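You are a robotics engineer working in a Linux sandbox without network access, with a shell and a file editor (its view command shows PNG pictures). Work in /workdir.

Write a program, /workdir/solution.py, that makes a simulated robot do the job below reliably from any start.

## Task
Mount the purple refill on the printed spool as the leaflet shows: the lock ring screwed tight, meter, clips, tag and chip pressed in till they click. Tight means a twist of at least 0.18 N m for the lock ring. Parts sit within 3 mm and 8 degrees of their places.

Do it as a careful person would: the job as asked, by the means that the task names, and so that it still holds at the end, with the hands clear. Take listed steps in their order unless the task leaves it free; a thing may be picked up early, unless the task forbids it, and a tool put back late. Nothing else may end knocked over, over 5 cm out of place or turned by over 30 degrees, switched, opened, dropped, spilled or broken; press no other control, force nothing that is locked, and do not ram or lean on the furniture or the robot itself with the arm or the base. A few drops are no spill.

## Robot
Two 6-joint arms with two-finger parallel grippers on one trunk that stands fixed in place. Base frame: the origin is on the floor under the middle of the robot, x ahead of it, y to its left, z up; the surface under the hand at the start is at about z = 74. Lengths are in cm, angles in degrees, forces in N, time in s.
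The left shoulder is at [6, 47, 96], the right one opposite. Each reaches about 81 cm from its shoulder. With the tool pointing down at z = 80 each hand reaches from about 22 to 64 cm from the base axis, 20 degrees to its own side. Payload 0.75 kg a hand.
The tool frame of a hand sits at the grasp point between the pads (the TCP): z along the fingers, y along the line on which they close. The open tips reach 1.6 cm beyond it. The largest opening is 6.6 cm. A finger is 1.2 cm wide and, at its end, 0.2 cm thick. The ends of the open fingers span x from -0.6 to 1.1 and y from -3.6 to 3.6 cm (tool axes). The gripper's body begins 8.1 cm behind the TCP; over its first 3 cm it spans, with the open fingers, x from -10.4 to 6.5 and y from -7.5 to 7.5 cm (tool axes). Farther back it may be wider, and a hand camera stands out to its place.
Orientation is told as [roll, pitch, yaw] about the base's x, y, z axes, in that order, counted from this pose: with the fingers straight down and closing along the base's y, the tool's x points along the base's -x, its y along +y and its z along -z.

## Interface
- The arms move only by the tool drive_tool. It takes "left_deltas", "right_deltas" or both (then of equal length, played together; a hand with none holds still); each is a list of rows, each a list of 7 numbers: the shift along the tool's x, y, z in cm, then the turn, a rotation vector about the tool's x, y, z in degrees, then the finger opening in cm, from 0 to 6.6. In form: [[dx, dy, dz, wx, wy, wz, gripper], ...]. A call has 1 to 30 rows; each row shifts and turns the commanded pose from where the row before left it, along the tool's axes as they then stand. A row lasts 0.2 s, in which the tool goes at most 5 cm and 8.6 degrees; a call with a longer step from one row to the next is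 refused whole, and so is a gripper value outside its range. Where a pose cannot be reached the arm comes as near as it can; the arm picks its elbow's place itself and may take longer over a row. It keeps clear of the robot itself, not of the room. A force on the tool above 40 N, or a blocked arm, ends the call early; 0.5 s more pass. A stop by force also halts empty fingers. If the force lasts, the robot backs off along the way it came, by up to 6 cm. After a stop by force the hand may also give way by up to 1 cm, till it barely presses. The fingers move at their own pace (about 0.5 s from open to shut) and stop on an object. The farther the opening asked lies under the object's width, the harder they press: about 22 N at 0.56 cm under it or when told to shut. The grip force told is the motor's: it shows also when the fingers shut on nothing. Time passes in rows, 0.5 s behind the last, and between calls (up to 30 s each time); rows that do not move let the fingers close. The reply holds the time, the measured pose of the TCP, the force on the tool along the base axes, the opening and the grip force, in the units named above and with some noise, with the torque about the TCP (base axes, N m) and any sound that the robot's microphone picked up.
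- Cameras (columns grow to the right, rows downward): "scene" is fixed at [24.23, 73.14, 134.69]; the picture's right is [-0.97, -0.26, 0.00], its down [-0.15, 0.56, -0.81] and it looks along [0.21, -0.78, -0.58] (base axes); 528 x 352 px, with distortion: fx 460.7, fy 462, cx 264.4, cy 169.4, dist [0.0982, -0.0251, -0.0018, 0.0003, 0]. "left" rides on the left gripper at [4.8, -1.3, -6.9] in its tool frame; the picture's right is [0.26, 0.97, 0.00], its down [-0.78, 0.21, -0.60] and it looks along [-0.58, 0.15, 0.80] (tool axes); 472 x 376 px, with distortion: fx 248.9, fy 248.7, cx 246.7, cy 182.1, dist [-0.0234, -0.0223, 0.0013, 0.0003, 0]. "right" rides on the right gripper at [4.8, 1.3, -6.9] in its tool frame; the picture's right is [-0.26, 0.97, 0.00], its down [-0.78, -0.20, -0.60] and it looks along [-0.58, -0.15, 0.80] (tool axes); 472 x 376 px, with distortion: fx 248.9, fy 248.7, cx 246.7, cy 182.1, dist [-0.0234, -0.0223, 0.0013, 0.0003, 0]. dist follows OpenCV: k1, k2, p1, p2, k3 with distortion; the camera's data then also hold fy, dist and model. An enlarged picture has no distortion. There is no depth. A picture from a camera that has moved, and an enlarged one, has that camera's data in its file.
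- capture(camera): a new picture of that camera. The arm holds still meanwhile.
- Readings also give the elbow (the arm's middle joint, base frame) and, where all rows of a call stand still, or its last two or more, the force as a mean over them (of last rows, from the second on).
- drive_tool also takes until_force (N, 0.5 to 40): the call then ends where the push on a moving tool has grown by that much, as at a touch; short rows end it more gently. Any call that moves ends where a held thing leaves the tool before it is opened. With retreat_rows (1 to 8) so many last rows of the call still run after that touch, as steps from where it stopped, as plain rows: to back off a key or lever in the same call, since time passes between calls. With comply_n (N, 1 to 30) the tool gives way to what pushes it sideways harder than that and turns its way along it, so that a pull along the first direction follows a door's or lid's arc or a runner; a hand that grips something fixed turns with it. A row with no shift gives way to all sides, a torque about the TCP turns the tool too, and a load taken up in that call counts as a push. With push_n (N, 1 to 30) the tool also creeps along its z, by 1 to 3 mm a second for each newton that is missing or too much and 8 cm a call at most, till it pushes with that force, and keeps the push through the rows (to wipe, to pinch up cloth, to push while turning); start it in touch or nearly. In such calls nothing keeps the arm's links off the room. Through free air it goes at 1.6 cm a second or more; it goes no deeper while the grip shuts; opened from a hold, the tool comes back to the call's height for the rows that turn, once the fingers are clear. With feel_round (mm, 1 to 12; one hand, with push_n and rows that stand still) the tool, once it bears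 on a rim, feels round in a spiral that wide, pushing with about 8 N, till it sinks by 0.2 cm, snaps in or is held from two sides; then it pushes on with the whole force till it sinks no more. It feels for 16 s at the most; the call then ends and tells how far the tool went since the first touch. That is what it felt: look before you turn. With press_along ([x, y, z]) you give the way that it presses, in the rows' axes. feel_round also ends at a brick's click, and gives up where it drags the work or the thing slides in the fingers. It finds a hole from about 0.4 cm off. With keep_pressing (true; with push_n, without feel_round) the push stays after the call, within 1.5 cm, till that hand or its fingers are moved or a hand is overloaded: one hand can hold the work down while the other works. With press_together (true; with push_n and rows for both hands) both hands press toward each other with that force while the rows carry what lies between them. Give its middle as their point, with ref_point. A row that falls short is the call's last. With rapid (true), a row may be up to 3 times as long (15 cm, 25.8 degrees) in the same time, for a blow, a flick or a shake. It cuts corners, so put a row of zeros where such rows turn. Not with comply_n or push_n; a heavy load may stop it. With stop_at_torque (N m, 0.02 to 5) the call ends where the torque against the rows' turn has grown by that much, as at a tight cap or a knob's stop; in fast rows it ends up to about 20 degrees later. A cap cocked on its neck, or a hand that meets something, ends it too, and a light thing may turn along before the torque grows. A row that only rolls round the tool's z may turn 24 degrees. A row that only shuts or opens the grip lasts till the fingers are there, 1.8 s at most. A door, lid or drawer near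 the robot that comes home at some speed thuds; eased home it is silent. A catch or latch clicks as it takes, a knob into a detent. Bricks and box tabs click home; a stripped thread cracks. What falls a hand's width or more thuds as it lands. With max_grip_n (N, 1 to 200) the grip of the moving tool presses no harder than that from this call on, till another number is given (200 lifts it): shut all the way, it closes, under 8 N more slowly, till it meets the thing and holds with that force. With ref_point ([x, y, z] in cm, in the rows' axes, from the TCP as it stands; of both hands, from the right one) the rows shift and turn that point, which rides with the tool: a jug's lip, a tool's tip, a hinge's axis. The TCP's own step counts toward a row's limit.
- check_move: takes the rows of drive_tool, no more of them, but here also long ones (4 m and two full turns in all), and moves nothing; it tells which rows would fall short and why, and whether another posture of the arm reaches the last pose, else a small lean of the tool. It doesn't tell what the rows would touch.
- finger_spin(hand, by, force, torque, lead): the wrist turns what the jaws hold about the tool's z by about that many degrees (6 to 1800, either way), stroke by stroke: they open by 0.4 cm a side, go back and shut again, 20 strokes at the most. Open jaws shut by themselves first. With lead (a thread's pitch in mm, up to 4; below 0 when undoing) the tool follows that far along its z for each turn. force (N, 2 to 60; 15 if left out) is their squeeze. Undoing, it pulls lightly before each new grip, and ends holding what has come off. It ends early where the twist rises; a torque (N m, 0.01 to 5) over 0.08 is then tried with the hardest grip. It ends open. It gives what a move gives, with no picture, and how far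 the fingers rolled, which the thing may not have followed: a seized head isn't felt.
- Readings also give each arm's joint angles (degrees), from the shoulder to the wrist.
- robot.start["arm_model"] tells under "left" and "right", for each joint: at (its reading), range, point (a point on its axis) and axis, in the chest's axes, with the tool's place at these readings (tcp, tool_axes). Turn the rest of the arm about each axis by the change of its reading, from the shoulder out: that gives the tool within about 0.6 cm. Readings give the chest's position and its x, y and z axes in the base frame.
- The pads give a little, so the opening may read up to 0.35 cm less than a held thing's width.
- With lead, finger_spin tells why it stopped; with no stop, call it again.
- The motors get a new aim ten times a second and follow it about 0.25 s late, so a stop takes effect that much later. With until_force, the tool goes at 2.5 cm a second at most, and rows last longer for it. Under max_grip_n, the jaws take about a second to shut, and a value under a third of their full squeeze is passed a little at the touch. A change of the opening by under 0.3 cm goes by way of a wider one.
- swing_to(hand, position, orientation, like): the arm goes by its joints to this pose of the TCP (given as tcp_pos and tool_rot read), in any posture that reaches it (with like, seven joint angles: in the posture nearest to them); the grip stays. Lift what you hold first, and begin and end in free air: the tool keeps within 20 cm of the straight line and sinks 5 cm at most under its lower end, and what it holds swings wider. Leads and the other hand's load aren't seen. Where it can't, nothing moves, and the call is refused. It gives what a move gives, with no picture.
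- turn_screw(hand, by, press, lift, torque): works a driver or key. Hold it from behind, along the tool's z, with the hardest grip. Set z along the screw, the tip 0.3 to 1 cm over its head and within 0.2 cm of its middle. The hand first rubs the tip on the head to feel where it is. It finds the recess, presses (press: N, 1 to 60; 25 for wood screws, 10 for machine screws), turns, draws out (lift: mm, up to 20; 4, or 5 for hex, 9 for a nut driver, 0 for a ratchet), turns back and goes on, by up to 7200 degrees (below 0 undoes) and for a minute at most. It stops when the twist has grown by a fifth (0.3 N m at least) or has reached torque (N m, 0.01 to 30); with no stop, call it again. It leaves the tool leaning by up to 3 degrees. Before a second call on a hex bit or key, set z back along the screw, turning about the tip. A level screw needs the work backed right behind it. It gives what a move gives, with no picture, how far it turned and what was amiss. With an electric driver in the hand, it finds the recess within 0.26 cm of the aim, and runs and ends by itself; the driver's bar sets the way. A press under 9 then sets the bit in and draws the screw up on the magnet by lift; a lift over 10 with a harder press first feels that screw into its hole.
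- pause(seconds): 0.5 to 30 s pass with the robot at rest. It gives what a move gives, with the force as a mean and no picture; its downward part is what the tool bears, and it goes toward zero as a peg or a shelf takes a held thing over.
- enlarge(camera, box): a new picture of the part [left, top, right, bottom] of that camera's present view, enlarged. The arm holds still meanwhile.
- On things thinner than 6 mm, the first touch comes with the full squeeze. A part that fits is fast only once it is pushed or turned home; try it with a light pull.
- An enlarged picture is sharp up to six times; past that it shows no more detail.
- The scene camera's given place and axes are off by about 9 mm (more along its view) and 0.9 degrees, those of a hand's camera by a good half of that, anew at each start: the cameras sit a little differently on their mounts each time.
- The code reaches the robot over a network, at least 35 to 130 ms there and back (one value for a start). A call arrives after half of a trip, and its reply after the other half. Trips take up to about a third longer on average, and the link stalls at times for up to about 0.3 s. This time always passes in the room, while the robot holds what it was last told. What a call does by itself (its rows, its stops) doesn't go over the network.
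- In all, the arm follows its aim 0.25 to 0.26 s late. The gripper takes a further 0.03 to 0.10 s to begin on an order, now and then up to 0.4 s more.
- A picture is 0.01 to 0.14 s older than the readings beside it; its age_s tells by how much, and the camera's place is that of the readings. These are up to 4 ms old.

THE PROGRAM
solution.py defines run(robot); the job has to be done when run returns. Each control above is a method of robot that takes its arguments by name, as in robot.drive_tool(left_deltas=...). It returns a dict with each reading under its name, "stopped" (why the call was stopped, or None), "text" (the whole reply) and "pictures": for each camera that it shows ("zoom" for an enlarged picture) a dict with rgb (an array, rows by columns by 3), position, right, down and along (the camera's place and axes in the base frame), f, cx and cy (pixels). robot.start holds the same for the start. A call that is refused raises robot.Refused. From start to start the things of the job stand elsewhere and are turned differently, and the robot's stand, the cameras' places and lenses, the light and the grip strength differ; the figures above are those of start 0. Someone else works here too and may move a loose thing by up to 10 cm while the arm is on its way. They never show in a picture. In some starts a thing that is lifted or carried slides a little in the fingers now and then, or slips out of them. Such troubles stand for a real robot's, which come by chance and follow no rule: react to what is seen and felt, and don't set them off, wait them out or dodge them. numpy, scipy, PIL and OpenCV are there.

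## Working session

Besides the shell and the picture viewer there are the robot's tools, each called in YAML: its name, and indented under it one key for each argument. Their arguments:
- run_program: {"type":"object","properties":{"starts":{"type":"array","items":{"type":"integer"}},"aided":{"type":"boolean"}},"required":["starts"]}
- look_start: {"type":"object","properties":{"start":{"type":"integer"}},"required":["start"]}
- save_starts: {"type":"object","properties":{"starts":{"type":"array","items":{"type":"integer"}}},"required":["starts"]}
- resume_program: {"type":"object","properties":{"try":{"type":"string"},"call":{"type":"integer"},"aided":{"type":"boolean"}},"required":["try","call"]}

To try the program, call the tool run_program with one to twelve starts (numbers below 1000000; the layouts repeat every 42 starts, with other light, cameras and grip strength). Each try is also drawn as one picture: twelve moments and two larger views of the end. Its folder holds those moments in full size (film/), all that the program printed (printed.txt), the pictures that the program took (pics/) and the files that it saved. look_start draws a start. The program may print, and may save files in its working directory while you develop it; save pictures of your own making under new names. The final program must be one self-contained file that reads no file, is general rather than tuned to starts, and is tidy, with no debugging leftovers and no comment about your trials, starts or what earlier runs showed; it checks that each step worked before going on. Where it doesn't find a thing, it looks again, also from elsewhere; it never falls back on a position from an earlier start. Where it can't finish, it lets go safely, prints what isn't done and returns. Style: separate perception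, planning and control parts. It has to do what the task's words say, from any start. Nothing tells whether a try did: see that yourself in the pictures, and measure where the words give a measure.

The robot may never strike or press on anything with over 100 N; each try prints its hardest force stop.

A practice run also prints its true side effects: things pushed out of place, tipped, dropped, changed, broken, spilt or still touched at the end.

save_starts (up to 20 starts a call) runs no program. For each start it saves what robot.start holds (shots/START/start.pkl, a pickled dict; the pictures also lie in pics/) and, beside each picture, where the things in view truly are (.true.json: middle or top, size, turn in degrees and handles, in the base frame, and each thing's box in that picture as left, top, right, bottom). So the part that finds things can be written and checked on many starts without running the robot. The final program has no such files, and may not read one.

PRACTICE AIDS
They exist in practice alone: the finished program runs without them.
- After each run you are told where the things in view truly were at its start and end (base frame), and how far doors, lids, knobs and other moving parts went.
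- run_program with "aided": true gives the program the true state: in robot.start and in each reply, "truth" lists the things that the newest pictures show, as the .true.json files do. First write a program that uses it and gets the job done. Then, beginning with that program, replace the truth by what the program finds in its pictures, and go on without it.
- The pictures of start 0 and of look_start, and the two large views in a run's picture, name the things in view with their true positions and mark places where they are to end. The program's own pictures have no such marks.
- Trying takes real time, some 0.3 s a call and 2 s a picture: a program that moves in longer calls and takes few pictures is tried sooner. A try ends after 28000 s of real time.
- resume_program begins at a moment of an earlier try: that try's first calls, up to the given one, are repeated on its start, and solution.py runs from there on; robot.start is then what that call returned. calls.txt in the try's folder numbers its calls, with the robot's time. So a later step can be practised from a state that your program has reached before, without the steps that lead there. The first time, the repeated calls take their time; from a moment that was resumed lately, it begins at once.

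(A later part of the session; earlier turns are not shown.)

View /tmp/m.png

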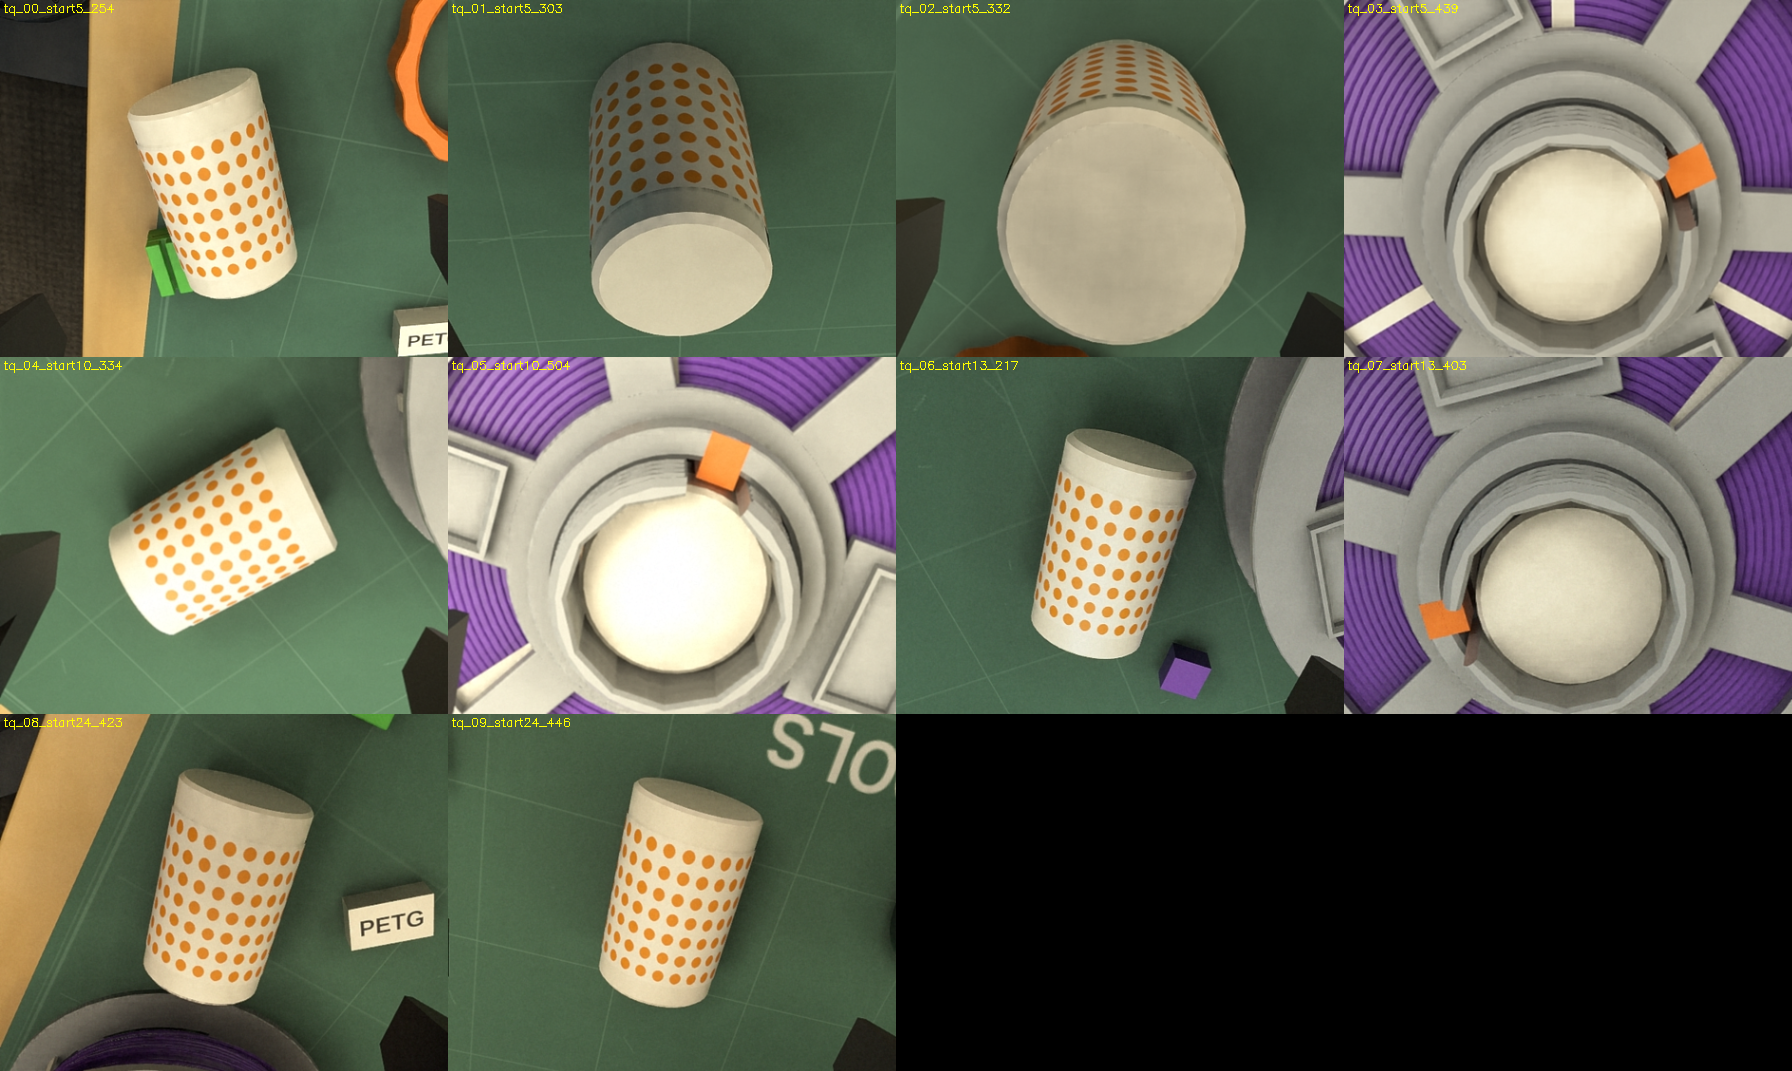

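```bash
cd /workdir && ls && wc -l src/*.py && cat src/00_head.py src/10_geometry.py src/15_constants.py
```

```text
dev
pics
runs
shots
solution.py
src
start0
    7 src/00_head.py
  162 src/10_geometry.py
   23 src/15_constants.py
  260 src/20_edges.py
  201 src/25_models.py
  126 src/27_finding.py
   66 src/30_calibration.py
  338 src/40_planning.py
  146 src/50_arm.py
  270 src/70_handling.py
  350 src/80_job.py
 1949 total
"""Mounts a filament refill on a printed spool.

The order is the leaflet's: hub, coil, flange, lock ring, desiccant pod, meter,
two clips, tag and chip. The parts are found by their colours and then placed
exactly by fitting their edges to enlarged pictures of the hand cameras. The
two spool plates first serve as targets for calibrating both arms.
"""

from collections import Counter
from contextlib import suppress
from copy import copy
from dataclasses import dataclass, replace
from itertools import product
from typing import Callable

import cv2
import numpy as np

HANDS = ("left", "right")


# ======================================================================
# Geometry. Lengths are in cm, poses are 4 x 4 matrices, angles in degrees
# except for joint angles and rotation vectors, which are in radians.
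# ======================================================================

def pose(axes=np.eye(3), origin=(0, 0, 0)):
    matrix = np.eye(4)
    matrix[:3, :3], matrix[:3, 3] = axes, origin
    return matrix


def rotation(vector):
    return cv2.Rodrigues(np.asarray(vector, float))[0]


def rotation_vector(axes):
    return cv2.Rodrigues(np.ascontiguousarray(axes[:3, :3]))[0].ravel()


def turn(axis, angle):
    return pose(rotation(np.eye(3)["xyz".index(axis)] * np.radians(angle)))


def shift(x=0, y=0, z=0):
    return pose(origin=(x, y, z))


def upright(x, y, z, yaw=0):
    return shift(x, y, z) @ turn("z", yaw)


def inverse(matrix):
    return pose(matrix[:3, :3].T, -matrix[:3, :3].T @ matrix[:3, 3])


def from_twist(twist):
    return pose(rotation(twist[3:]), twist[:3])


def to_twist(matrix):
    return np.r_[matrix[:3, 3], rotation_vector(matrix)]


def difference(a, b):
    """Shift and rotation vector from pose b to pose a, along the base axes."""
    return np.r_[a[:3, 3] - b[:3, 3], rotation_vector(a[:3, :3] @ b[:3, :3].T)]


def displaced(matrix, step):
    return pose(rotation(step[3:]) @ matrix[:3, :3], matrix[:3, 3] + step[:3])


def apply(matrix, points):
    return np.asarray(points, float) @ matrix[:3, :3].T + matrix[:3, 3]


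def orthonormal(axes):
    left, _, right = np.linalg.svd(axes)
    return left @ right


def wrap(angle, period=360):
    return (angle + period / 2) % period - period / 2


def yaw_of(matrix):
    return np.degrees(np.arctan2(matrix[1, 0] - matrix[0, 1], matrix[0, 0] + matrix[1, 1]))


def lean_of(matrix):
    return np.degrees(np.arccos(np.clip(matrix[2, 2], -1, 1)))


def gap(a, b):
    """Distance between two poses, seen from above."""
    return np.hypot(*(a[:2, 3] - b[:2, 3]))


def tool_down(heading, tilt=0):
    """The tool pointing down, its camera looking along the heading and its fingers tilted that way."""
    return turn("z", heading) @ turn("y", 180 - tilt)


class Chain:
    """Kinematics of one arm."""

    JOINTS = [0, 1, 3, 4, 5, 6]
    WRIST = 20.0
    STIFFNESS = np.array([43, 265, 227, 10, 37, 10])
    LEVER = np.array([1, 1, 1, WRIST, WRIST, WRIST])

    def __init__(self, start, hand):
        model = start["arm_model"][hand]
        chest = pose(orthonormal(np.transpose(start["chest axes"])), start["chest position"])
        self.rest = np.radians(model["at"])[self.JOINTS]
        self.limits = np.radians(model["range"])[self.JOINTS].T
        self.points = apply(chest, model["point"])[self.JOINTS]
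        axes = np.array(model["axis"])[self.JOINTS] @ chest[:3, :3].T
        self.axes = axes / np.linalg.norm(axes, axis=1)[:, None]
        self.rest_tool = chest @ pose(orthonormal(np.transpose(model["tool_axes"])), model["tcp"])
        self.shoulder = self.points[1]

    def forward(self, joints, with_jacobian=False):
        frame, points, axes = np.eye(4), [], []
        for axis, point, angle in zip(self.axes, self.points, joints - self.rest):
            points.append(apply(frame, point))
            axes.append(frame[:3, :3] @ axis)
            turned = rotation(axis * angle)
            frame = frame @ pose(turned, point - turned @ point)
        tool = frame @ self.rest_tool
        if not with_jacobian:
            return tool
        return tool, np.c_[np.cross(axes, tool[:3, 3] - np.array(points)), axes].T

    def solve(self, tool, seed):
        """The joint angles near the seed that give this tool pose, whether within their limits or not."""
        joints = np.array(seed, float)
        for _ in range(30):
            now, jacobian = self.forward(joints, True)
            error, jacobian = difference(tool, now) * self.LEVER, jacobian * self.LEVER[:, None]
            if np.abs(error).max() < 1e-3:
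                break
            step = np.linalg.solve(jacobian.T @ jacobian + 0.05 * np.eye(6), jacobian.T @ error)
            joints += step * min(1, 0.4 / np.abs(step).max())
        return joints

    def path(self, first, last, count, start=None, end=None):
        """Tool poses along a straight line between two postures, turning as the joints do."""
        path = np.array([self.forward(joints) for joints in np.linspace(first, last, count + 1)])
        start, end = path[0] if start is None else start, path[-1] if end is None else end
        path[:, :3, 3] = np.linspace(start[:3, 3], end[:3, 3], count + 1)
        return path

    def give(self, joints, force):
        """How far the soft joints give under this force on the tool (N along the base axes)."""
        return self.forward(joints, True)[1][:3].T @ force / 100 / self.STIFFNESS

    def to_wrist(self, tool):
        return apply(tool, [0, 0, -self.WRIST]) - self.shoulder

    def posture(self, tool):
        """The joint angles of the elbow-up posture for a tool that points roughly down."""
        side, wrist = np.sign(self.axes[0, 2]), self.to_wrist(tool)
        waist = side * np.arctan2(wrist[1], wrist[0])
        heading = np.arctan2(-tool[0, 1], tool[1, 1])
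        joints = self.solve(tool, [waist, 0.5, 1.3, 0, 1.3, waist - side * heading])
        joints[5] = wrap(joints[5], 2 * np.pi)
        return joints


# ======================================================================
# The hand and the parts, measured in their own frames. A part's origin is
# the middle of its foot; the spool's x axis points through key and slot.
# ======================================================================

WIDE_OPEN = 6.6
TIP = np.array([0.2, 0.0, 1.6])
FINGER_FACES = np.array([[0, -1, -0.09, -0.12], [0, 0, 1, 1.66], [1, 0, 0.25, 1.17], [-1, 0, 0.36, 0.95], [0, 1, 0.45, 0.95]])

# The least step in colour that counts as an edge, and the share of a shape's edges that
# a picture has to bear out to tell a part, to confirm that it is there, and to correct its pose.
EDGE_STRENGTH = 3.0
SURE, TELLING, CONFIRMING, USABLE = 0.8, 0.72, 0.6, 0.45

PLATE_RADIUS, PLATE_HEIGHT = 6.97, 0.35
HUB_HEIGHT, SHOULDER_HEIGHT = 7.1, 4.6
RING_DOWN = 1.25

FULL_SPAN = 60.58
TABLE, TRUNK_FRONT = 74.0, 14.0
NEAREST_LEAFLET, LEAFLET_SLOPE = 57.0, 0.36
```

```bash
cd /workdir && cat src/80_job.py
```

```text
# ======================================================================
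# Control: looking over the table, and calibrating the arms.
# ======================================================================

def require(things, *parts):
    for part in parts:
        if not any(thing.part is part and thing.sure for thing in things):
            raise Trouble(f"the {part.name} is nowhere to be seen")


class Scout:
    """Finds things with the cameras of both hands."""

    # x, y, height over the table, heading, tilt
    STATIONS = {"left": ((29, 10, 29, -10, -8), (42, 12, 28, -10, 12), (42, 36, 29, -10, 12), (28, 36, 30, -10, -8)),
                "right": ((29, -12, 29, 10, -8), (42, -12, 28, 10, 12))}
    DETOURS = (np.eye(4), shift(2, 6, -3) @ turn("z", 35), shift(2, -6, -3) @ turn("z", -35))
    # distance from the shoulder, swing round it, height over the table, heading
    POSTURES = ((40, 0, 30, 0), (50, -12, 18, 50), (54, 0, 16, 100), (50, 12, 18, -50), (40, 16, 20, -30),
                (30, 0, 28, 0), (40, -16, 20, 30), (46, 0, 22, -90))

    def __init__(self, hands, layout):
        self.hands, self.layout = hands, layout
        self.calibrated = False

    def overviews(self, detour):
        """Go from station to station, giving the hand and its picture at each."""
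        for hand in self.hands:
            self.clear_for(hand)
            for x, y, height, heading, tilt in self.STATIONS[hand.arm.hand]:
                hand.arm.grip = WIDE_OPEN
                station = shift(x, y, self.layout.table + height) @ detour @ tool_down(heading, tilt)
                hand.travel(drawn_in(hand.arm, station))
                yield hand, hand.arm.photograph()

    def clear_for(self, hand):
        for other in self.hands:
            if other is not hand:
                other.park()

    def survey(self, things, wanted):
        """Look over the table for those things that are in doubt; again and from elsewhere while a wanted part hides."""
        ground, with_ground = False, self.calibrated and not len(self.layout.spots)
        for faint, detour in product((False, True), self.DETOURS):
            if not Counter(wanted) - Counter(thing.part for thing in things if thing.sure):
                return
            for hand, picture in self.overviews(detour):
                ground = ground | ground_in(picture, self.layout.table)
                for thing in things:
                    self.look_for(hand, picture, thing, faint)
                if all(thing.sure for thing in things) and not with_ground:
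                    return
            if with_ground:
                self.layout.set_ground(*ground)

    def look_for(self, hand, overview, thing, faint):
        for shape in thing.shapes:
            if not thing.sure:
                thing.part = shape
                self.identify(hand, overview, thing, faint)
            if not thing.sure and thing.fallen and faint:
                self.identify_fallen(hand, overview, thing)

    def identify(self, hand, overview, thing, faint):
        """Look closely wherever the overview shows the thing's mark, until it is found."""
        part, foot = thing.look, self.layout.table + thing.level
        known = [other for other in self.layout.things if other.sure]
        for spot in spots_of(overview.behind(known), part.mark, foot, faint)[:3]:
            picture = hand.arm.photograph(spot, part.radius + 1.5).behind(known)
            guess = upright(*spot[:2], foot, 0 if thing.place is None else yaw_of(thing.place))
            fit = self.recognise(picture, part, guess)
            if fit.support > TELLING and fit.coverage > 0.55 and self.beats_look_alike(picture, part, guess, fit):
                return self.layout.move(thing, fit.place)

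    def identify_fallen(self, hand, overview, thing):
        """Look closely wherever the overview hints at a thing that lies askew or on others, until it is found."""
        part, table = thing.part, self.layout.table
        known = [other for other in self.layout.things if other.sure]
        for level in (0, 3, 6):
            for spot in spots_of(overview.behind(known), part.mark, table + level, True)[:2]:
                picture = hand.arm.photograph(spot, part.radius + 4).behind(known)
                fit = find_fallen(picture, part, spot, yaw_of(thing.place), table)
                height = fit.place[2, 3] - table
                if fit.support > SURE and fit.coverage > 0.55 and (lean_of(fit.place) > 3 or height > 0.3):
                    thing.level = max(height, 0.3)
                    return self.layout.move(thing, fit.place)

    def beats_look_alike(self, picture, part, guess, fit):
        if part not in LOOK_ALIKE:
            return True
        rival = self.recognise(picture, LOOK_ALIKE[part], guess)
        return rival.coverage > 0.4 and rival.support < fit.support - 0.08

    def recognise(self, picture, part, guess):
        foot = guess[2, 3]
        if self.calibrated:
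            fit = find_upright(picture, part, guess, foot, 1.0, 180)
        else:
            fit = find_free(picture, part, guess, 1.0, 180)
        return replace(fit, place=stood_up(picture, part, fit.place, foot))

    def calibrate(self):
        """Calibrate both arms by sighting the two plates from many postures."""
        plates = [thing for thing in self.layout.spool + self.layout.loose if thing.part in (HUB, FLANGE)]
        self.survey(plates, [HUB, FLANGE])
        require(plates, HUB, FLANGE)
        calibration = Calibration([hand.arm for hand in self.hands])
        for hand in self.hands:
            self.clear_for(hand)
            for count, tool in enumerate(self.postures(hand.arm, plates)):
                hand.arm.grip = 3.0 if count % 2 else WIDE_OPEN
                hand.travel(tool)
                if count < 4:
                    self.sight_fingers(calibration, hand.arm)
                for plate in plates:
                    self.sight_plate(calibration, hand, plate, 3 if count else 5)
                calibration.solve()
                self.layout.table = calibration.table
                for plate in calibration.landmarks:
                    plate.place = calibration.place_of(plate)
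            if not calibration.is_sound(hand.arm):
                raise Trouble(f"the sightings of the {hand.arm.hand} camera do not agree")
        self.calibrated = True
        self.layout.doubt_all()

    def postures(self, arm, plates):
        middle = min((plate.place[:3, 3] for plate in plates), key=lambda p: np.linalg.norm(p - arm.chain.shoulder))
        ahead = outward(arm, middle)
        for distance, swing, height, heading in self.POSTURES:
            x, y, _ = arm.chain.shoulder + apply(turn("z", ahead + swing), [distance, 0, 0])
            tool = arm.aimed(shift(max(x, 26), y, self.layout.table + height) @ tool_down(ahead + heading), middle)
            if np.isfinite(strain(arm, tool[None]) + self.layout.crowding(arm, shift(z=-4) @ tool[None], WIDE_OPEN)):
                yield tool

    def sight_fingers(self, calibration, arm):
        mount, support = fit_mount(arm, arm.photograph(apply(arm.tool, TIP), arm.opening / 2 + 1))
        if support > TELLING:
            calibration.add_mount(arm, mount)
            calibration.solve()

    def sight_plate(self, calibration, hand, plate, reach):
        if view_of(self.layout, hand.arm, hand.arm.tool, plate) > 0.55:
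            picture = hand.picture_of(plate, reach)
            fit = find_free(picture, plate.part, plate.place, reach, 15)
            if fit.support > TELLING and fit.coverage > 0.55:
                calibration.add_sighting(picture, plate, fit.place)


# ======================================================================
# Control: the job, step by step.
# ======================================================================

class Job:
    ATTEMPTS = 6

    def __init__(self, robot):
        self.robot, self.layout = robot, Layout()
        self.arms = [Arm(robot, hand) for hand in HANDS]
        self.hands = {arm: Hand(arm, self.layout) for arm in self.arms}
        self.scout = Scout(list(self.hands.values()), self.layout)

    def steps(self):
        yield "the calibration", self.scout.calibrate, ()
        yield "the hub", self.stand_hub, ()
        for seat in SEATS:
            yield f"the {seat.part.name}", self.mount, (seat,)
            if seat.part is RING:
                yield "screwing the lock ring tight", self.tighten, ()

    def run(self):
        steps = list(self.steps())
        while steps and self.succeeds(*steps[0]):
            print(f"Done: {steps.pop(0)[0]}.")
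        self.succeeds("clearing the hands", self.clear_hands, ())
        print("Not done: " + ", ".join(name for name, _, _ in steps) + "." if steps else "The refill is mounted.")

    def succeeds(self, name, step, arguments):
        """Try a step until it works; after any trouble the hands are freed and everything is looked for anew."""
        for _ in range(self.ATTEMPTS):
            try:
                self.free_hands()
                step(*arguments)
                return True
            except (Trouble, self.robot.Refused) as trouble:
                print(f"Trouble with {name}: {trouble}.")
                self.layout.doubt_all()
        return False

    def free_hands(self):
        """Set down what a hand still holds."""
        for hand in self.hands.values():
            if hand.held in self.layout.spool[1:]:
                hand.release()
            elif hand.held:
                hand.put_down()

    def retrieve_fallen(self):
        """Look for the parts that have fallen, and stand those on the table that lie tipped, askew or on others."""
        things = self.layout.in_sight()
        for thing in [thing for thing in things if thing.fallen]:
            thing.level = 0.0
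            self.scout.survey(things, [other.part for other in things if other.part is thing.part])
            if thing.sure and thing.part is TIPPED_POD:
                self.shift_thing(thing, self.hand_over(thing, standing_poses(self.layout, thing), 4, 55))
                self.layout.doubt_all()
            elif thing.level:
                self.set_aside(thing)
                self.layout.doubt_all()

    def clear_hands(self):
        for arm, hand in self.hands.items():
            arm.grip = WIDE_OPEN
            hand.park()

    def survey(self, *parts):
        """Make sure of where the spool is, and look for these loose parts if they are in doubt."""
        layout, top = self.layout, self.layout.mounted(HUB, COIL, FLANGE)
        was_sure = top.sure
        self.retrieve_fallen()
        self.scout.survey(layout.in_sight(), [top.part, *parts])
        require([top], top.part)
        if not was_sure and top is not layout.hub:
            self.spool_hand().inspect_spool(180)

    def hand_for(self, arm):
        self.scout.clear_for(self.hands[arm])
        return self.hands[arm]

    def nearest_arm(self, spot):
        return min(self.arms, key=lambda arm: np.hypot(*(spot - arm.chain.shoulder[:2])))

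    def spool_hand(self):
        return self.hand_for(self.nearest_arm(self.layout.hub.middle[:2]))

    def feasible(self, thing, plan):
        """The best transfer that `plan` makes with a planner and that the robot can carry out; None if there is none."""
        for _ in range(12):
            transfer = plan(Planner(self.layout, self.arms, thing))
            if transfer is None:
                break
            arm = self.hand_for(transfer.arm).arm
            tools = transfer.tool_for(thing.place), transfer.goal @ transfer.grasp
            barred = [(arm, tool, np.inf) for tool in tools if not arm.can_reach(tool)]
            if not barred:
                return transfer
            self.layout.shunned += barred
        return None

    def shift_thing(self, thing, transfer):
        hand = self.hands[transfer.arm]
        hand.take(thing, transfer)
        hand.put_down(transfer.goal)

    def set_aside(self, thing):
        """Move a thing to a free spot, if possible to one where the hand that works on the spool can take it."""
        worker = self.nearest_arm(self.layout.reserved[self.layout.hub])
        onward = {arm: 0 if arm is worker else 3 for arm in self.arms}
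        transfer = self.feasible(thing, lambda planner: planner.relay(onward)[0])
        if transfer is None:
            raise Trouble(f"there is no way to move the {thing.part.name}")
        self.shift_thing(thing, transfer)

    def make_room(self, thing, spot):
        self.layout.reserved[thing] = spot
        for other in self.layout.in_the_way(thing, spot):
            self.set_aside(other)

    def hand_over(self, thing, goals, rise, steepest):
        """Pass a thing on until a hand can bring it to one of the goals; returns that last transfer."""
        for _ in range(4):
            transfer = self.feasible(thing, lambda planner: planner.plan(goals, rise, steepest))
            if transfer is None:
                transfer = Planner(self.layout.without_small_things(), self.arms, thing).plan(goals, rise, steepest)
                if transfer is None:
                    break
                self.make_room(thing, transfer.goal[:2, 3])
            elif transfer.final:
                return transfer
            else:
                self.shift_thing(thing, transfer)
        raise Trouble(f"no hand can bring the {thing.part.name} to its place")

    def stand_hub(self):
        """Stand the hub where a hand can work on it from straight above."""
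        layout, hub = self.layout, self.layout.hub
        self.survey(*(thing.part for thing in layout.loose))
        site = choose_site(layout, self.arms)
        if np.hypot(*(hub.place[:2, 3] - site)) > 0.1:
            self.make_room(hub, site)
            goals = [upright(*site, layout.table, yaw) for yaw in range(0, 360, 30)]
            self.shift_thing(hub, self.hand_over(hub, goals, 4, 55))

    def mount(self, seat):
        layout, base = self.layout, self.layout.mounted(seat.base)
        self.survey(seat.part)
        require(layout.loose, seat.part)
        layout.reserved = {layout.hub: layout.hub.place[:2, 3]}
        goals = [base.place @ pose_on_base for pose_on_base in seat.poses()]
        found = [thing for thing in layout.loose if thing.part is seat.part and thing.sure]
        thing = min(found, key=lambda thing: gap(thing.place, goals[0]))
        transfer = self.hand_over(thing, [shift(z=seat.end) @ goal for goal in goals], seat.entry - seat.end + 3, 26)
        hand, pose_on_base = self.hands[transfer.arm], inverse(base.place) @ shift(z=-seat.end) @ transfer.goal
        hand.take(thing, transfer)
        try:
            hand.mount(seat, base, pose_on_base)
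        except Slip:
            if seat.clicks or gap(hand.arm.tool, base.place) > PLATE_RADIUS:
                raise
        self.confirm(hand, thing, seat, base, pose_on_base)

    def confirm(self, hand, thing, seat, base, pose_on_base):
        """Count a part to the spool if it has clicked or is seen on its seat, from one side or another."""
        layout = self.layout
        if thing.part is RING:
            pose_on_base = shift(z=0.85) @ pose_on_base
        thing.place, thing.level, thing.fallen = base.place @ pose_on_base, base.level + pose_on_base[2, 3], False
        layout.loose.remove(thing)
        layout.spool.append(thing)
        for side in (0, 70, -70):
            with suppress(Trouble):
                hand.inspect_spool(side=side)
                place = hand.check_seat(thing, base.place @ pose_on_base, 0.5 if thing.part is RING else 0.3)
                if thing.part is not FLANGE:
                    thing.place = place
                return
        if not seat.clicks:
            layout.spool.remove(thing)
            layout.loose.append(thing)
            thing.fallen = True
            raise Trouble(f"the {thing.part.name} is not on its seat")

    def tighten(self):
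        self.survey()
        ring, flange = self.layout.mounted(RING), self.layout.mounted(FLANGE)
        hand = self.spool_hand()
        for _ in range(10):
            tight = hand.turn_ring(ring)
            height = max((inverse(flange.place) @ ring.place)[2, 3], RING_DOWN)
            hand.inspect_spool(180)
            ring.place = hand.check_seat(ring, flange.place @ shift(z=height), 0.5)
            ring.level = ring.place[2, 3] - self.layout.table
            if tight and (inverse(flange.place) @ ring.place)[2, 3] < RING_DOWN + 0.4:
                return
        raise Trouble("the lock ring does not get tight")


def run(robot):
    Job(robot).run()
```

```bash
cd /workdir && cat src/70_handling.py src/27_finding.py
```

```text
# ======================================================================
# Control: taking, carrying and fitting one part, guided by the hand's camera.
# ======================================================================

class Trouble(Exception):
    """Something did not go as planned."""


class Slip(Trouble):
    """A part fell out of the fingers."""


class Hand:
    """What one hand does with the parts."""

    TIGHT = 0.33
    # outward from the shoulder, and across
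    NUDGES = ((0, 0, 0), (0, 0, 0), (-0.12, 0, 0), (0, 0.12, 0), (0, -0.12, 0), (0.12, 0, 0))

    def __init__(self, arm, layout):
        self.arm, self.layout = arm, layout
        self.held = self.grip = self.hold = self.taken_from = None

    # Moving

    def go(self, tool, pace=4.0):
        self.check(self.arm.move(tool, pace))
        if np.abs(difference(tool, self.arm.tool) * Chain.LEVER).max() > 2.5:
            raise Trouble("the hand did not get where it was sent")

    def check(self, stopped):
        """After a move: make sure that it ran to its end, and that the load is still in the fingers."""
        if self.held:
            if self.arm.squeeze < 5:
                self.arm.set_grip(0)
            self.held.place = self.arm.tool @ self.hold
            if self.arm.opening < self.grip.width - 0.6:
                thing, self.held = self.held, None
                thing.fallen = True
                raise Slip(f"the {thing.part.name} slipped out of the fingers")
        if stopped:
            raise Trouble(stopped)

    def travel(self, goal):
        """Go to a tool pose, over the things on the table."""
        for tool in way(self.layout, self.arm, goal, self.held):
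            if np.abs(difference(tool, self.arm.tool) * Chain.LEVER).max() > 0.7 or self.arm.grip > self.arm.opening + 1:
                self.go(tool, 3.0 if self.held else 4.0)

    def rise(self, height):
        self.go(drawn_in(self.arm, shift(z=height) @ self.arm.tool), 1.0)

    def park(self):
        side = np.sign(self.arm.chain.shoulder[1])
        parked = shift(28, 38 * side, self.layout.table + 26) @ tool_down(-20 * side)
        if np.linalg.norm(difference(parked, self.arm.tool)) > 3:
            self.travel(parked)

    def descend(self, goal, point, tolerance):
        """Come down to a tool pose, and bring a point of the tool to within this distance of its place."""
        arm = self.arm
        if arm.tool[2, 3] > goal[2, 3] + 0.9:
            self.go(shift(z=0.6) @ goal, 0.6)
        for _ in range(3):
            self.check(arm.settle(goal))
            if np.linalg.norm((apply(goal, point) - apply(arm.tool, point)) * [1, 1, 0.6]) < tolerance:
                break

    # Looking

    def picture_of(self, thing, margin):
        picture = self.arm.photograph(thing.middle, thing.part.radius + margin)
        return picture.behind([other for other in self.layout.things if other is not thing])

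    def locate(self, thing, reach, swing=15, least=CONFIRMING):
        """Correct a thing's place from a picture; it may be this far and this much turned from where it was."""
        picture = self.picture_of(thing, reach + 0.3)
        if lean_of(thing.place) < 3:
            fit = find_upright(picture, thing.part, thing.place, self.layout.table + thing.level, reach, swing)
        else:
            fit = find_free(picture, thing.part, thing.place, reach, swing)
        if fit.support < least:
            raise Trouble(f"the {thing.part.name} is not where it was")
        self.layout.move(thing, fit.place)

    def look_at(self, thing, heading):
        tool = choose_view(self.layout, self.arm, thing, heading)
        if tool is None:
            raise Trouble(f"there is no way to look at the {thing.part.name}")
        self.travel(tool)

    def inspect_spool(self, swing=15, side=0):
        face = self.layout.mounted(HUB, FLANGE)
        self.look_at(face, outward(self.arm, face.middle) + side)
        self.locate(face, 2.0, swing)

    def follow(self, base):
        """Correct the place of the part that the held one goes on, from what shows of it."""
        face = self.layout.mounted(HUB, FLANGE)
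        for thing in {face: None, base: None}:
            fit = refine(self.picture_of(thing, 0.6), thing.part, thing.place, doubt(thing.part, 0.15, 0.05, 0.2, 0.7))
            if fit.support > USABLE and thing is face:
                self.layout.move(face, fit.place)
            elif fit.support > USABLE:
                thing.place = fit.place

    def check_hold(self):
        """Correct the held part's pose in the hand from a picture; it may have slid or swung in the fingers."""
        thing, arm = self.held, self.arm
        fit = find_held(arm.photograph(thing.middle, thing.part.radius + 1.0), thing.part, arm.tool, self.hold)
        if fit.support > USABLE:
            thing.place, self.hold = fit.place, inverse(arm.tool) @ fit.place

    def check_seat(self, thing, seat, within):
        """Make sure that a thing sits on its seat, a pose in the base frame; the lock ring may have any yaw."""
        picture = self.picture_of(thing, 1.5)
        if thing.part is RING:
            seat = upright(*seat[:3, 3], yaw_of(search(picture, RING, seat, 0.6, yaw_turns(RING, 15, 3))))
        fit = refine(picture, thing.look, seat, doubt(thing.part, 0.2, 0.3, 2, 4))
        off = to_twist(inverse(seat) @ fit.place)
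        if fit.support < USABLE or np.abs(off[:3]).max() > within or np.degrees(np.abs(off[3:])).max() > 7:
            raise Trouble(f"the {thing.part.name} is not on its seat")
        return fit.place

    # Taking and letting go

    def grab(self, thing, transfer):
        """Come down on a thing from just over it, and shut the fingers."""
        arm, grip = self.arm, transfer.grip
        arm.grip = opening = opening_for(grip, transfer.askew)
        self.travel(transfer.tool_for(thing.place @ shift(z=thing.part.height - grip.height + 1.2)))
        self.locate(thing, 0.7)
        self.descend(transfer.tool_for(thing.place), TIP, 0.17)
        arm.set_grip(0)
        if not -0.5 < arm.opening - grip.width < 0.35:
            arm.set_grip(opening)
            raise Trouble(f"the fingers did not get hold of the {thing.part.name}")
        self.held, self.grip, self.taken_from = thing, grip, thing.place @ turn("z", transfer.askew)
        self.hold = inverse(arm.tool) @ self.taken_from
        self.hold[1, 3] = inverse(transfer.grasp)[1, 3]
        thing.place = arm.tool @ self.hold

    def take(self, thing, transfer):
        tool = transfer.tool_for(thing.place)
        self.layout.shunned.append((self.arm, tool, 3))
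        self.arm.grip = WIDE_OPEN
        self.look_at(thing, np.degrees(np.arctan2(-tool[0, 1], tool[1, 1])))
        self.locate(thing, 1.5)
        self.grab(thing, transfer)
        self.check_hold()
        self.rise(2)
        self.check_hold()

    def release(self):
        """Open the fingers, and lift them clear of the part."""
        part, grip, self.held = self.held.part, self.grip, None
        self.arm.set_grip(min(grip.width + 1.0, WIDE_OPEN))
        self.rise(part.height - grip.height + 2)

    def put_down(self, place=None):
        """Set the held part down at this place; without one, at the nearest that is free or back where it lay."""
        thing = self.held
        if place is None:
            place = choose_rest(self.layout, self.arm, thing, self.taken_from)
        self.travel(shift(z=1.6) @ place @ inverse(self.hold))
        self.check_hold()
        self.descend(shift(z=-0.05) @ place @ inverse(self.hold), self.hold[:3, 3], 0.25)
        thing.place, thing.level = place, 0.0
        self.release()
        self.locate(thing, 1.0)

    # Fitting

    def off_seat(self, base, pose_on_base):
        """How far the held part is beside its pose on the base, and how far over it."""
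        x, y, height = (inverse(base.place @ pose_on_base) @ self.held.place)[:3, 3]
        return np.hypot(x, y), height

    def over(self, base, pose_on_base, height):
        """The tool pose that has the held part this high over its pose on the base."""
        return base.place @ shift(z=height) @ pose_on_base @ inverse(self.hold)

    def approach(self, base, pose_on_base, height):
        """Carry the held part to this height over its seat, and make sure that the spool is still there."""
        face = self.layout.mounted(HUB, FLANGE)
        if self.held.part is COIL:
            self.travel(choose_peek(self.layout, self.arm, self.over(base, pose_on_base, height), self.held, face))
            self.locate(face, 1.5)
        self.travel(self.over(base, pose_on_base, height))
        self.check_hold()
        if self.held.part is not COIL:
            self.locate(face, 0.8, 0, least=USABLE)

    def align(self, base, pose_on_base, height):
        """Bring the held part to this height over its seat, and exactly in line with it."""
        self.check_hold()
        self.follow(base)
        self.descend(self.over(base, pose_on_base, height), self.hold[:3, 3], 0.11)

    def lower(self, base, pose_on_base, end):
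        """Lower the held part in short steps to this height, or until it is held up."""
        start = self.off_seat(base, pose_on_base)[1]
        for height in np.linspace(start, end, int(abs(start - end) / 1.1) + 2)[1:]:
            goal = self.over(base, pose_on_base, height)
            self.go(goal, 0.25)
            if self.off_seat(base, pose_on_base)[1] > height + 0.25:
                self.check(self.arm.settle(goal))
            if self.off_seat(base, pose_on_base)[1] > height + 0.35:
                break

    def has_entered(self, seat, base, pose_on_base, depth):
        beside, height = self.off_seat(base, pose_on_base)
        return beside < 0.3 and height < seat.entry - depth

    def slide_on(self, seat, base, pose_on_base):
        """Lower the held part onto or into the hub; returns whether it went down as far as it should."""
        self.lower(base, pose_on_base, seat.entry - 0.55)
        if not self.has_entered(seat, base, pose_on_base, 0.23):
            return False
        if seat.end < seat.entry - 1:
            self.lower(base, pose_on_base, seat.end)
        return self.off_seat(base, pose_on_base)[1] < seat.end + 0.45

    def press_in(self, seat, base, pose_on_base):
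        """Press the held part onto its seat harder and harder; returns whether it clicked."""
        arm, clicks = self.arm, self.arm.clicks
        self.lower(base, pose_on_base, 0)
        rest = arm.aim
        for force in (6, 11, 16, 22):
            if arm.clicks == clicks and (force < 12 or self.has_entered(seat, base, pose_on_base, 0.15)):
                self.check(arm.lean(force, rest))
        if arm.aim is not rest:
            self.check(arm.steer([(rest, 0.3)]))
        return arm.clicks > clicks

    def mount(self, seat, base, pose_on_base):
        """Put the held part on its seat and let go of it. If it catches on the rim, try again a hair to the side."""
        for nudge in self.NUDGES:
            self.approach(base, pose_on_base, seat.entry + 1.6)
            self.descend(self.over(base, pose_on_base, seat.entry + 0.7), self.hold[:3, 3], np.inf)
            aim = shift(*apply(turn("z", outward(self.arm, base.middle) - yaw_of(base.place)), nudge)) @ pose_on_base
            self.align(base, aim, seat.entry + 0.45)
            if (self.press_in if seat.clicks else self.slide_on)(seat, base, aim):
                return self.release()
            self.go(self.over(base, pose_on_base, seat.entry + 1.6), 0.5)
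        raise Trouble(f"the {seat.part.name} does not go on")

    # Screwing

    def turn_ring(self, ring):
        """Take the ring anew and screw it down as far as the wrist turns; returns whether it is tight."""
        arm, grip = self.arm, RING.grips[0]
        ring.place = upright(*ring.place[:3, 3], yaw_of(ring.place))
        heading = round(wrap(outward(arm, ring.middle) + 140 - yaw_of(ring.place)) / 30) * 30
        self.grab(ring, Transfer(arm, grip, grasp_pose(RING, grip, heading, 0) @ shift(x=TIP[0]), ring.place))
        clockwise = -np.sign(arm.chain.axes[5, 2])
        rest, push, twists = arm.aim.copy(), 4, [0, 0]
        self.check(arm.lean(push, rest))
        while min(twists[-2:]) < self.TIGHT and rest[5] * clockwise < np.radians(135):
            rest[5] += clockwise * np.radians(15 if twists[-1] > 0.12 else 30)
            self.check(arm.lean(push, rest, 3.0))
            twists.append(arm.twist)
            if 0.12 < arm.twist < self.TIGHT + 0.03:
                push = min(push + 4, 24)
        rest[5] = arm.joints[5]
        self.check(arm.steer([(rest, 0.5)]))
        self.release()
        return min(twists[-2:]) >= self.TIGHT


# ======================================================================
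# Perception: finding the parts and the mat.
# ======================================================================

CELL = 0.25
GRID = np.dstack(np.meshgrid(np.arange(14, 78, CELL), np.arange(-42, 64, CELL), indexing="ij"))


def from_above(picture, height):
    """The picture's logarithmic colours laid out on the grid at this height, and which cells it shows."""
    points = apply(inverse(picture.camera), np.dstack([GRID, np.full(GRID.shape[:2], height)]))
    pixels = picture.pixels(points)
    colours = np.log(cv2.GaussianBlur(picture.rgb, (0, 0), 0.8) + 10)
    laid = cv2.remap(colours, pixels.astype(np.float32), None, cv2.INTER_LINEAR, borderMode=cv2.BORDER_REPLICATE)
    return cv2.GaussianBlur(laid, (0, 0), 0.8), picture.holds(pixels)


def on_circle(image, radius):
    """For each cell, the values on a circle round it."""
    steps = np.round(arc(radius / CELL, 0, count=12)[:, :2]).astype(int)
    return np.array([np.roll(image, step, (0, 1)) for step in steps])


def spots_of(picture, mark, foot, faint):
    """The points that show a mark on a part with its foot at this height, the clearest first.

    A faint mark need only show weakly, or to some sides, as on a part that lies off the mat.
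    """
    laid, shown = from_above(picture, foot + mark.height)
    rich, poor = (on_circle(mark.colour(laid), radius) / mark.contrast for radius in (mark.rich, mark.poor))
    contrast = shown * (3 * np.tanh(rich - poor).mean(0) if faint else np.sort(rich, 0)[3] - np.sort(poor, 0)[10])
    peaks = (contrast > 1) & (contrast == cv2.dilate(contrast, np.ones((13, 13))))
    points = np.c_[GRID[peaks], np.full(peaks.sum(), foot + mark.height)][np.argsort(-contrast[peaks])]
    return points[~picture.hides(apply(inverse(picture.camera), points))]


def ground_in(picture, table):
    """The cells in which the picture shows the green of the mat, and those in which it shows bare wood."""
    laid, shown = from_above(picture, table)
    return shown & [laid[..., 1] - np.maximum(laid[..., 0], laid[..., 2]) > 0.15, warm(laid) > 0.6]


def whole_mat(cells):
    """The rectangle that spans the rows and columns rich in these cells."""
    rows, columns = (np.flatnonzero(count > count.max() / 3) for count in (cells.sum(1), cells.sum(0)))
    mat = np.zeros(cells.shape, np.uint8)
    mat[rows[0]:rows[-1] + 1, columns[0]:columns[-1] + 1] = 1
    return mat


def free_depth(mat, wood):
    """For each y along the mat, the x up to which the table behind it is bare."""
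    bare = cv2.morphologyEx(mat | wood, cv2.MORPH_CLOSE, np.ones((5, 5))) | np.maximum.accumulate(mat[::-1])[::-1]
    columns = np.flatnonzero(mat.any(0))[16:-16]
    depth = (GRID[..., 0] * np.cumprod(bare, 0)).max(0)[columns]
    return GRID[0, columns, 1], cv2.erode(depth, np.ones((21, 1))).ravel() - 0.5


def doubt(part, across, height, lean, yaw):
    """How far a fit may move a part from its guess; a round part keeps its yaw."""
    return [across, across, height, lean, lean, yaw if part.symmetry else 0.01]


def yaw_turns(part, swing, step=5):
    swing = min(swing, part.symmetry / 2) // step * step
    return [turn("z", yaw) for yaw in np.arange(-swing, swing + 1, step)]


def stood_up(picture, part, place, foot):
    """The upright pose with its foot at this height that shows in the picture where this one does."""
    top = picture.ground(picture.project(apply(place, [0, 0, part.mark.height])), foot + part.mark.height)
    return upright(*top[:2], foot, yaw_of(place))


def refine_either_way(picture, part, place, spread, swing):
    """Refine a pose. A plate looks much the same after half a turn, so it is tried that way too if it may be so."""
    yaws = (0, 180) if min(swing, part.symmetry / 2) >= 180 else (0,)
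    return max((refine(picture, part, place @ turn("z", yaw), spread) for yaw in yaws), key=lambda fit: fit.support)


def find_upright(picture, part, guess, foot, reach, swing):
    """Fit a part that stands at a known height, within this distance and yaw of the guess."""
    place = upright(*guess[:2, 3], foot, yaw_of(guess))
    scales = (0.92, 0.96, 1, 1.04, 1.08) if reach > 2 else (1,)
    place = stood_up(picture, part, search(picture, part, place, reach, yaw_turns(part, swing), scales), foot)
    place = stood_up(picture, part, search(picture, part, place, 0.3, yaw_turns(part, min(swing, 4), 2)), foot)
    return refine_either_way(picture, part, place, doubt(part, 0.5, 0.2, 0.5, np.clip(swing, 0.5, 5)), swing)


def find_free(picture, part, guess, reach, swing):
    """Fit a part whose height and lean are in doubt as well."""
    place = search(picture, part, guess, reach, yaw_turns(part, swing))
    place = search(picture, part, place, reach, yaw_turns(part, 6, 3), np.arange(0.88, 1.13, 0.03))
    return refine_either_way(picture, part, place, doubt(part, 1, 1, 5, 5), swing)


def find_fallen(picture, part, spot, yaw, table):
    """Fit a part that shows about at this spot, though it may lie askew or on other things."""
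    middle, eye = shift(z=part.height / 2), picture.camera[2, 3]
    guess, fits = upright(*spot, yaw) @ inverse(middle), []
    for lean in range(0, 45, 11):
        sine, cosine = np.sin(np.radians(lean)), np.cos(np.radians(lean))
        heights = table + np.arange(part.radius * sine + part.height / 2 * cosine, HUB_HEIGHT + 3, (eye - table) / 25)
        for side in np.linspace(0, 360, int(25 * sine) + 1, endpoint=False):
            tipped = middle @ turn("z", side) @ turn("x", lean) @ turn("z", -side) @ inverse(middle)
            turns = [tipped @ turned for turned in yaw_turns(part, 30 if part.symmetry == 360 else 90, 10)]
            place = search(picture, part, guess, 4, turns, (eye - heights) / (eye - spot[2]))
            fits.append(refine(picture, part, place, doubt(part, 1, 1, 8, 8), (0.5, 0.3, 0.2, 0.12, 0.08, 0.05, 0.05)))
    return find_free(picture, part, max(fits, key=lambda fit: fit.support * (fit.coverage > 0.5)).place, 0.5, 180)


def find_held(picture, part, tool, hold):
    """Fit a part in the fingers. It keeps its hold unless it has clearly slid or swung there."""
    shape, spread, fine = against_anything(part), doubt(part, 0.1, 0.1, 2, 2), (0.1, 0.05, 0.05)
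    best = refine(picture, shape, tool @ hold, spread, fine)
    needed = max(best.support + 0.12, CONFIRMING)
    for swing in range(-24, 25, 4) if best.support < 0.85 else ():
        swung = tool @ shift(*TIP) @ turn("y", swing) @ shift(*-TIP) @ hold
        slides = [inverse(swung) @ shift(z=-drop) @ swung for drop in np.arange(-0.5, 1.1, 0.1)]
        guess = search(picture, shape, swung, 0.08 * part.radius, slides)
        fit = refine(picture, shape, guess, spread, (0.05 * part.radius,) + fine)
        if fit.support - abs(swing) / 150 > needed:
            best, needed = fit, fit.support - abs(swing) / 150
    return best
```

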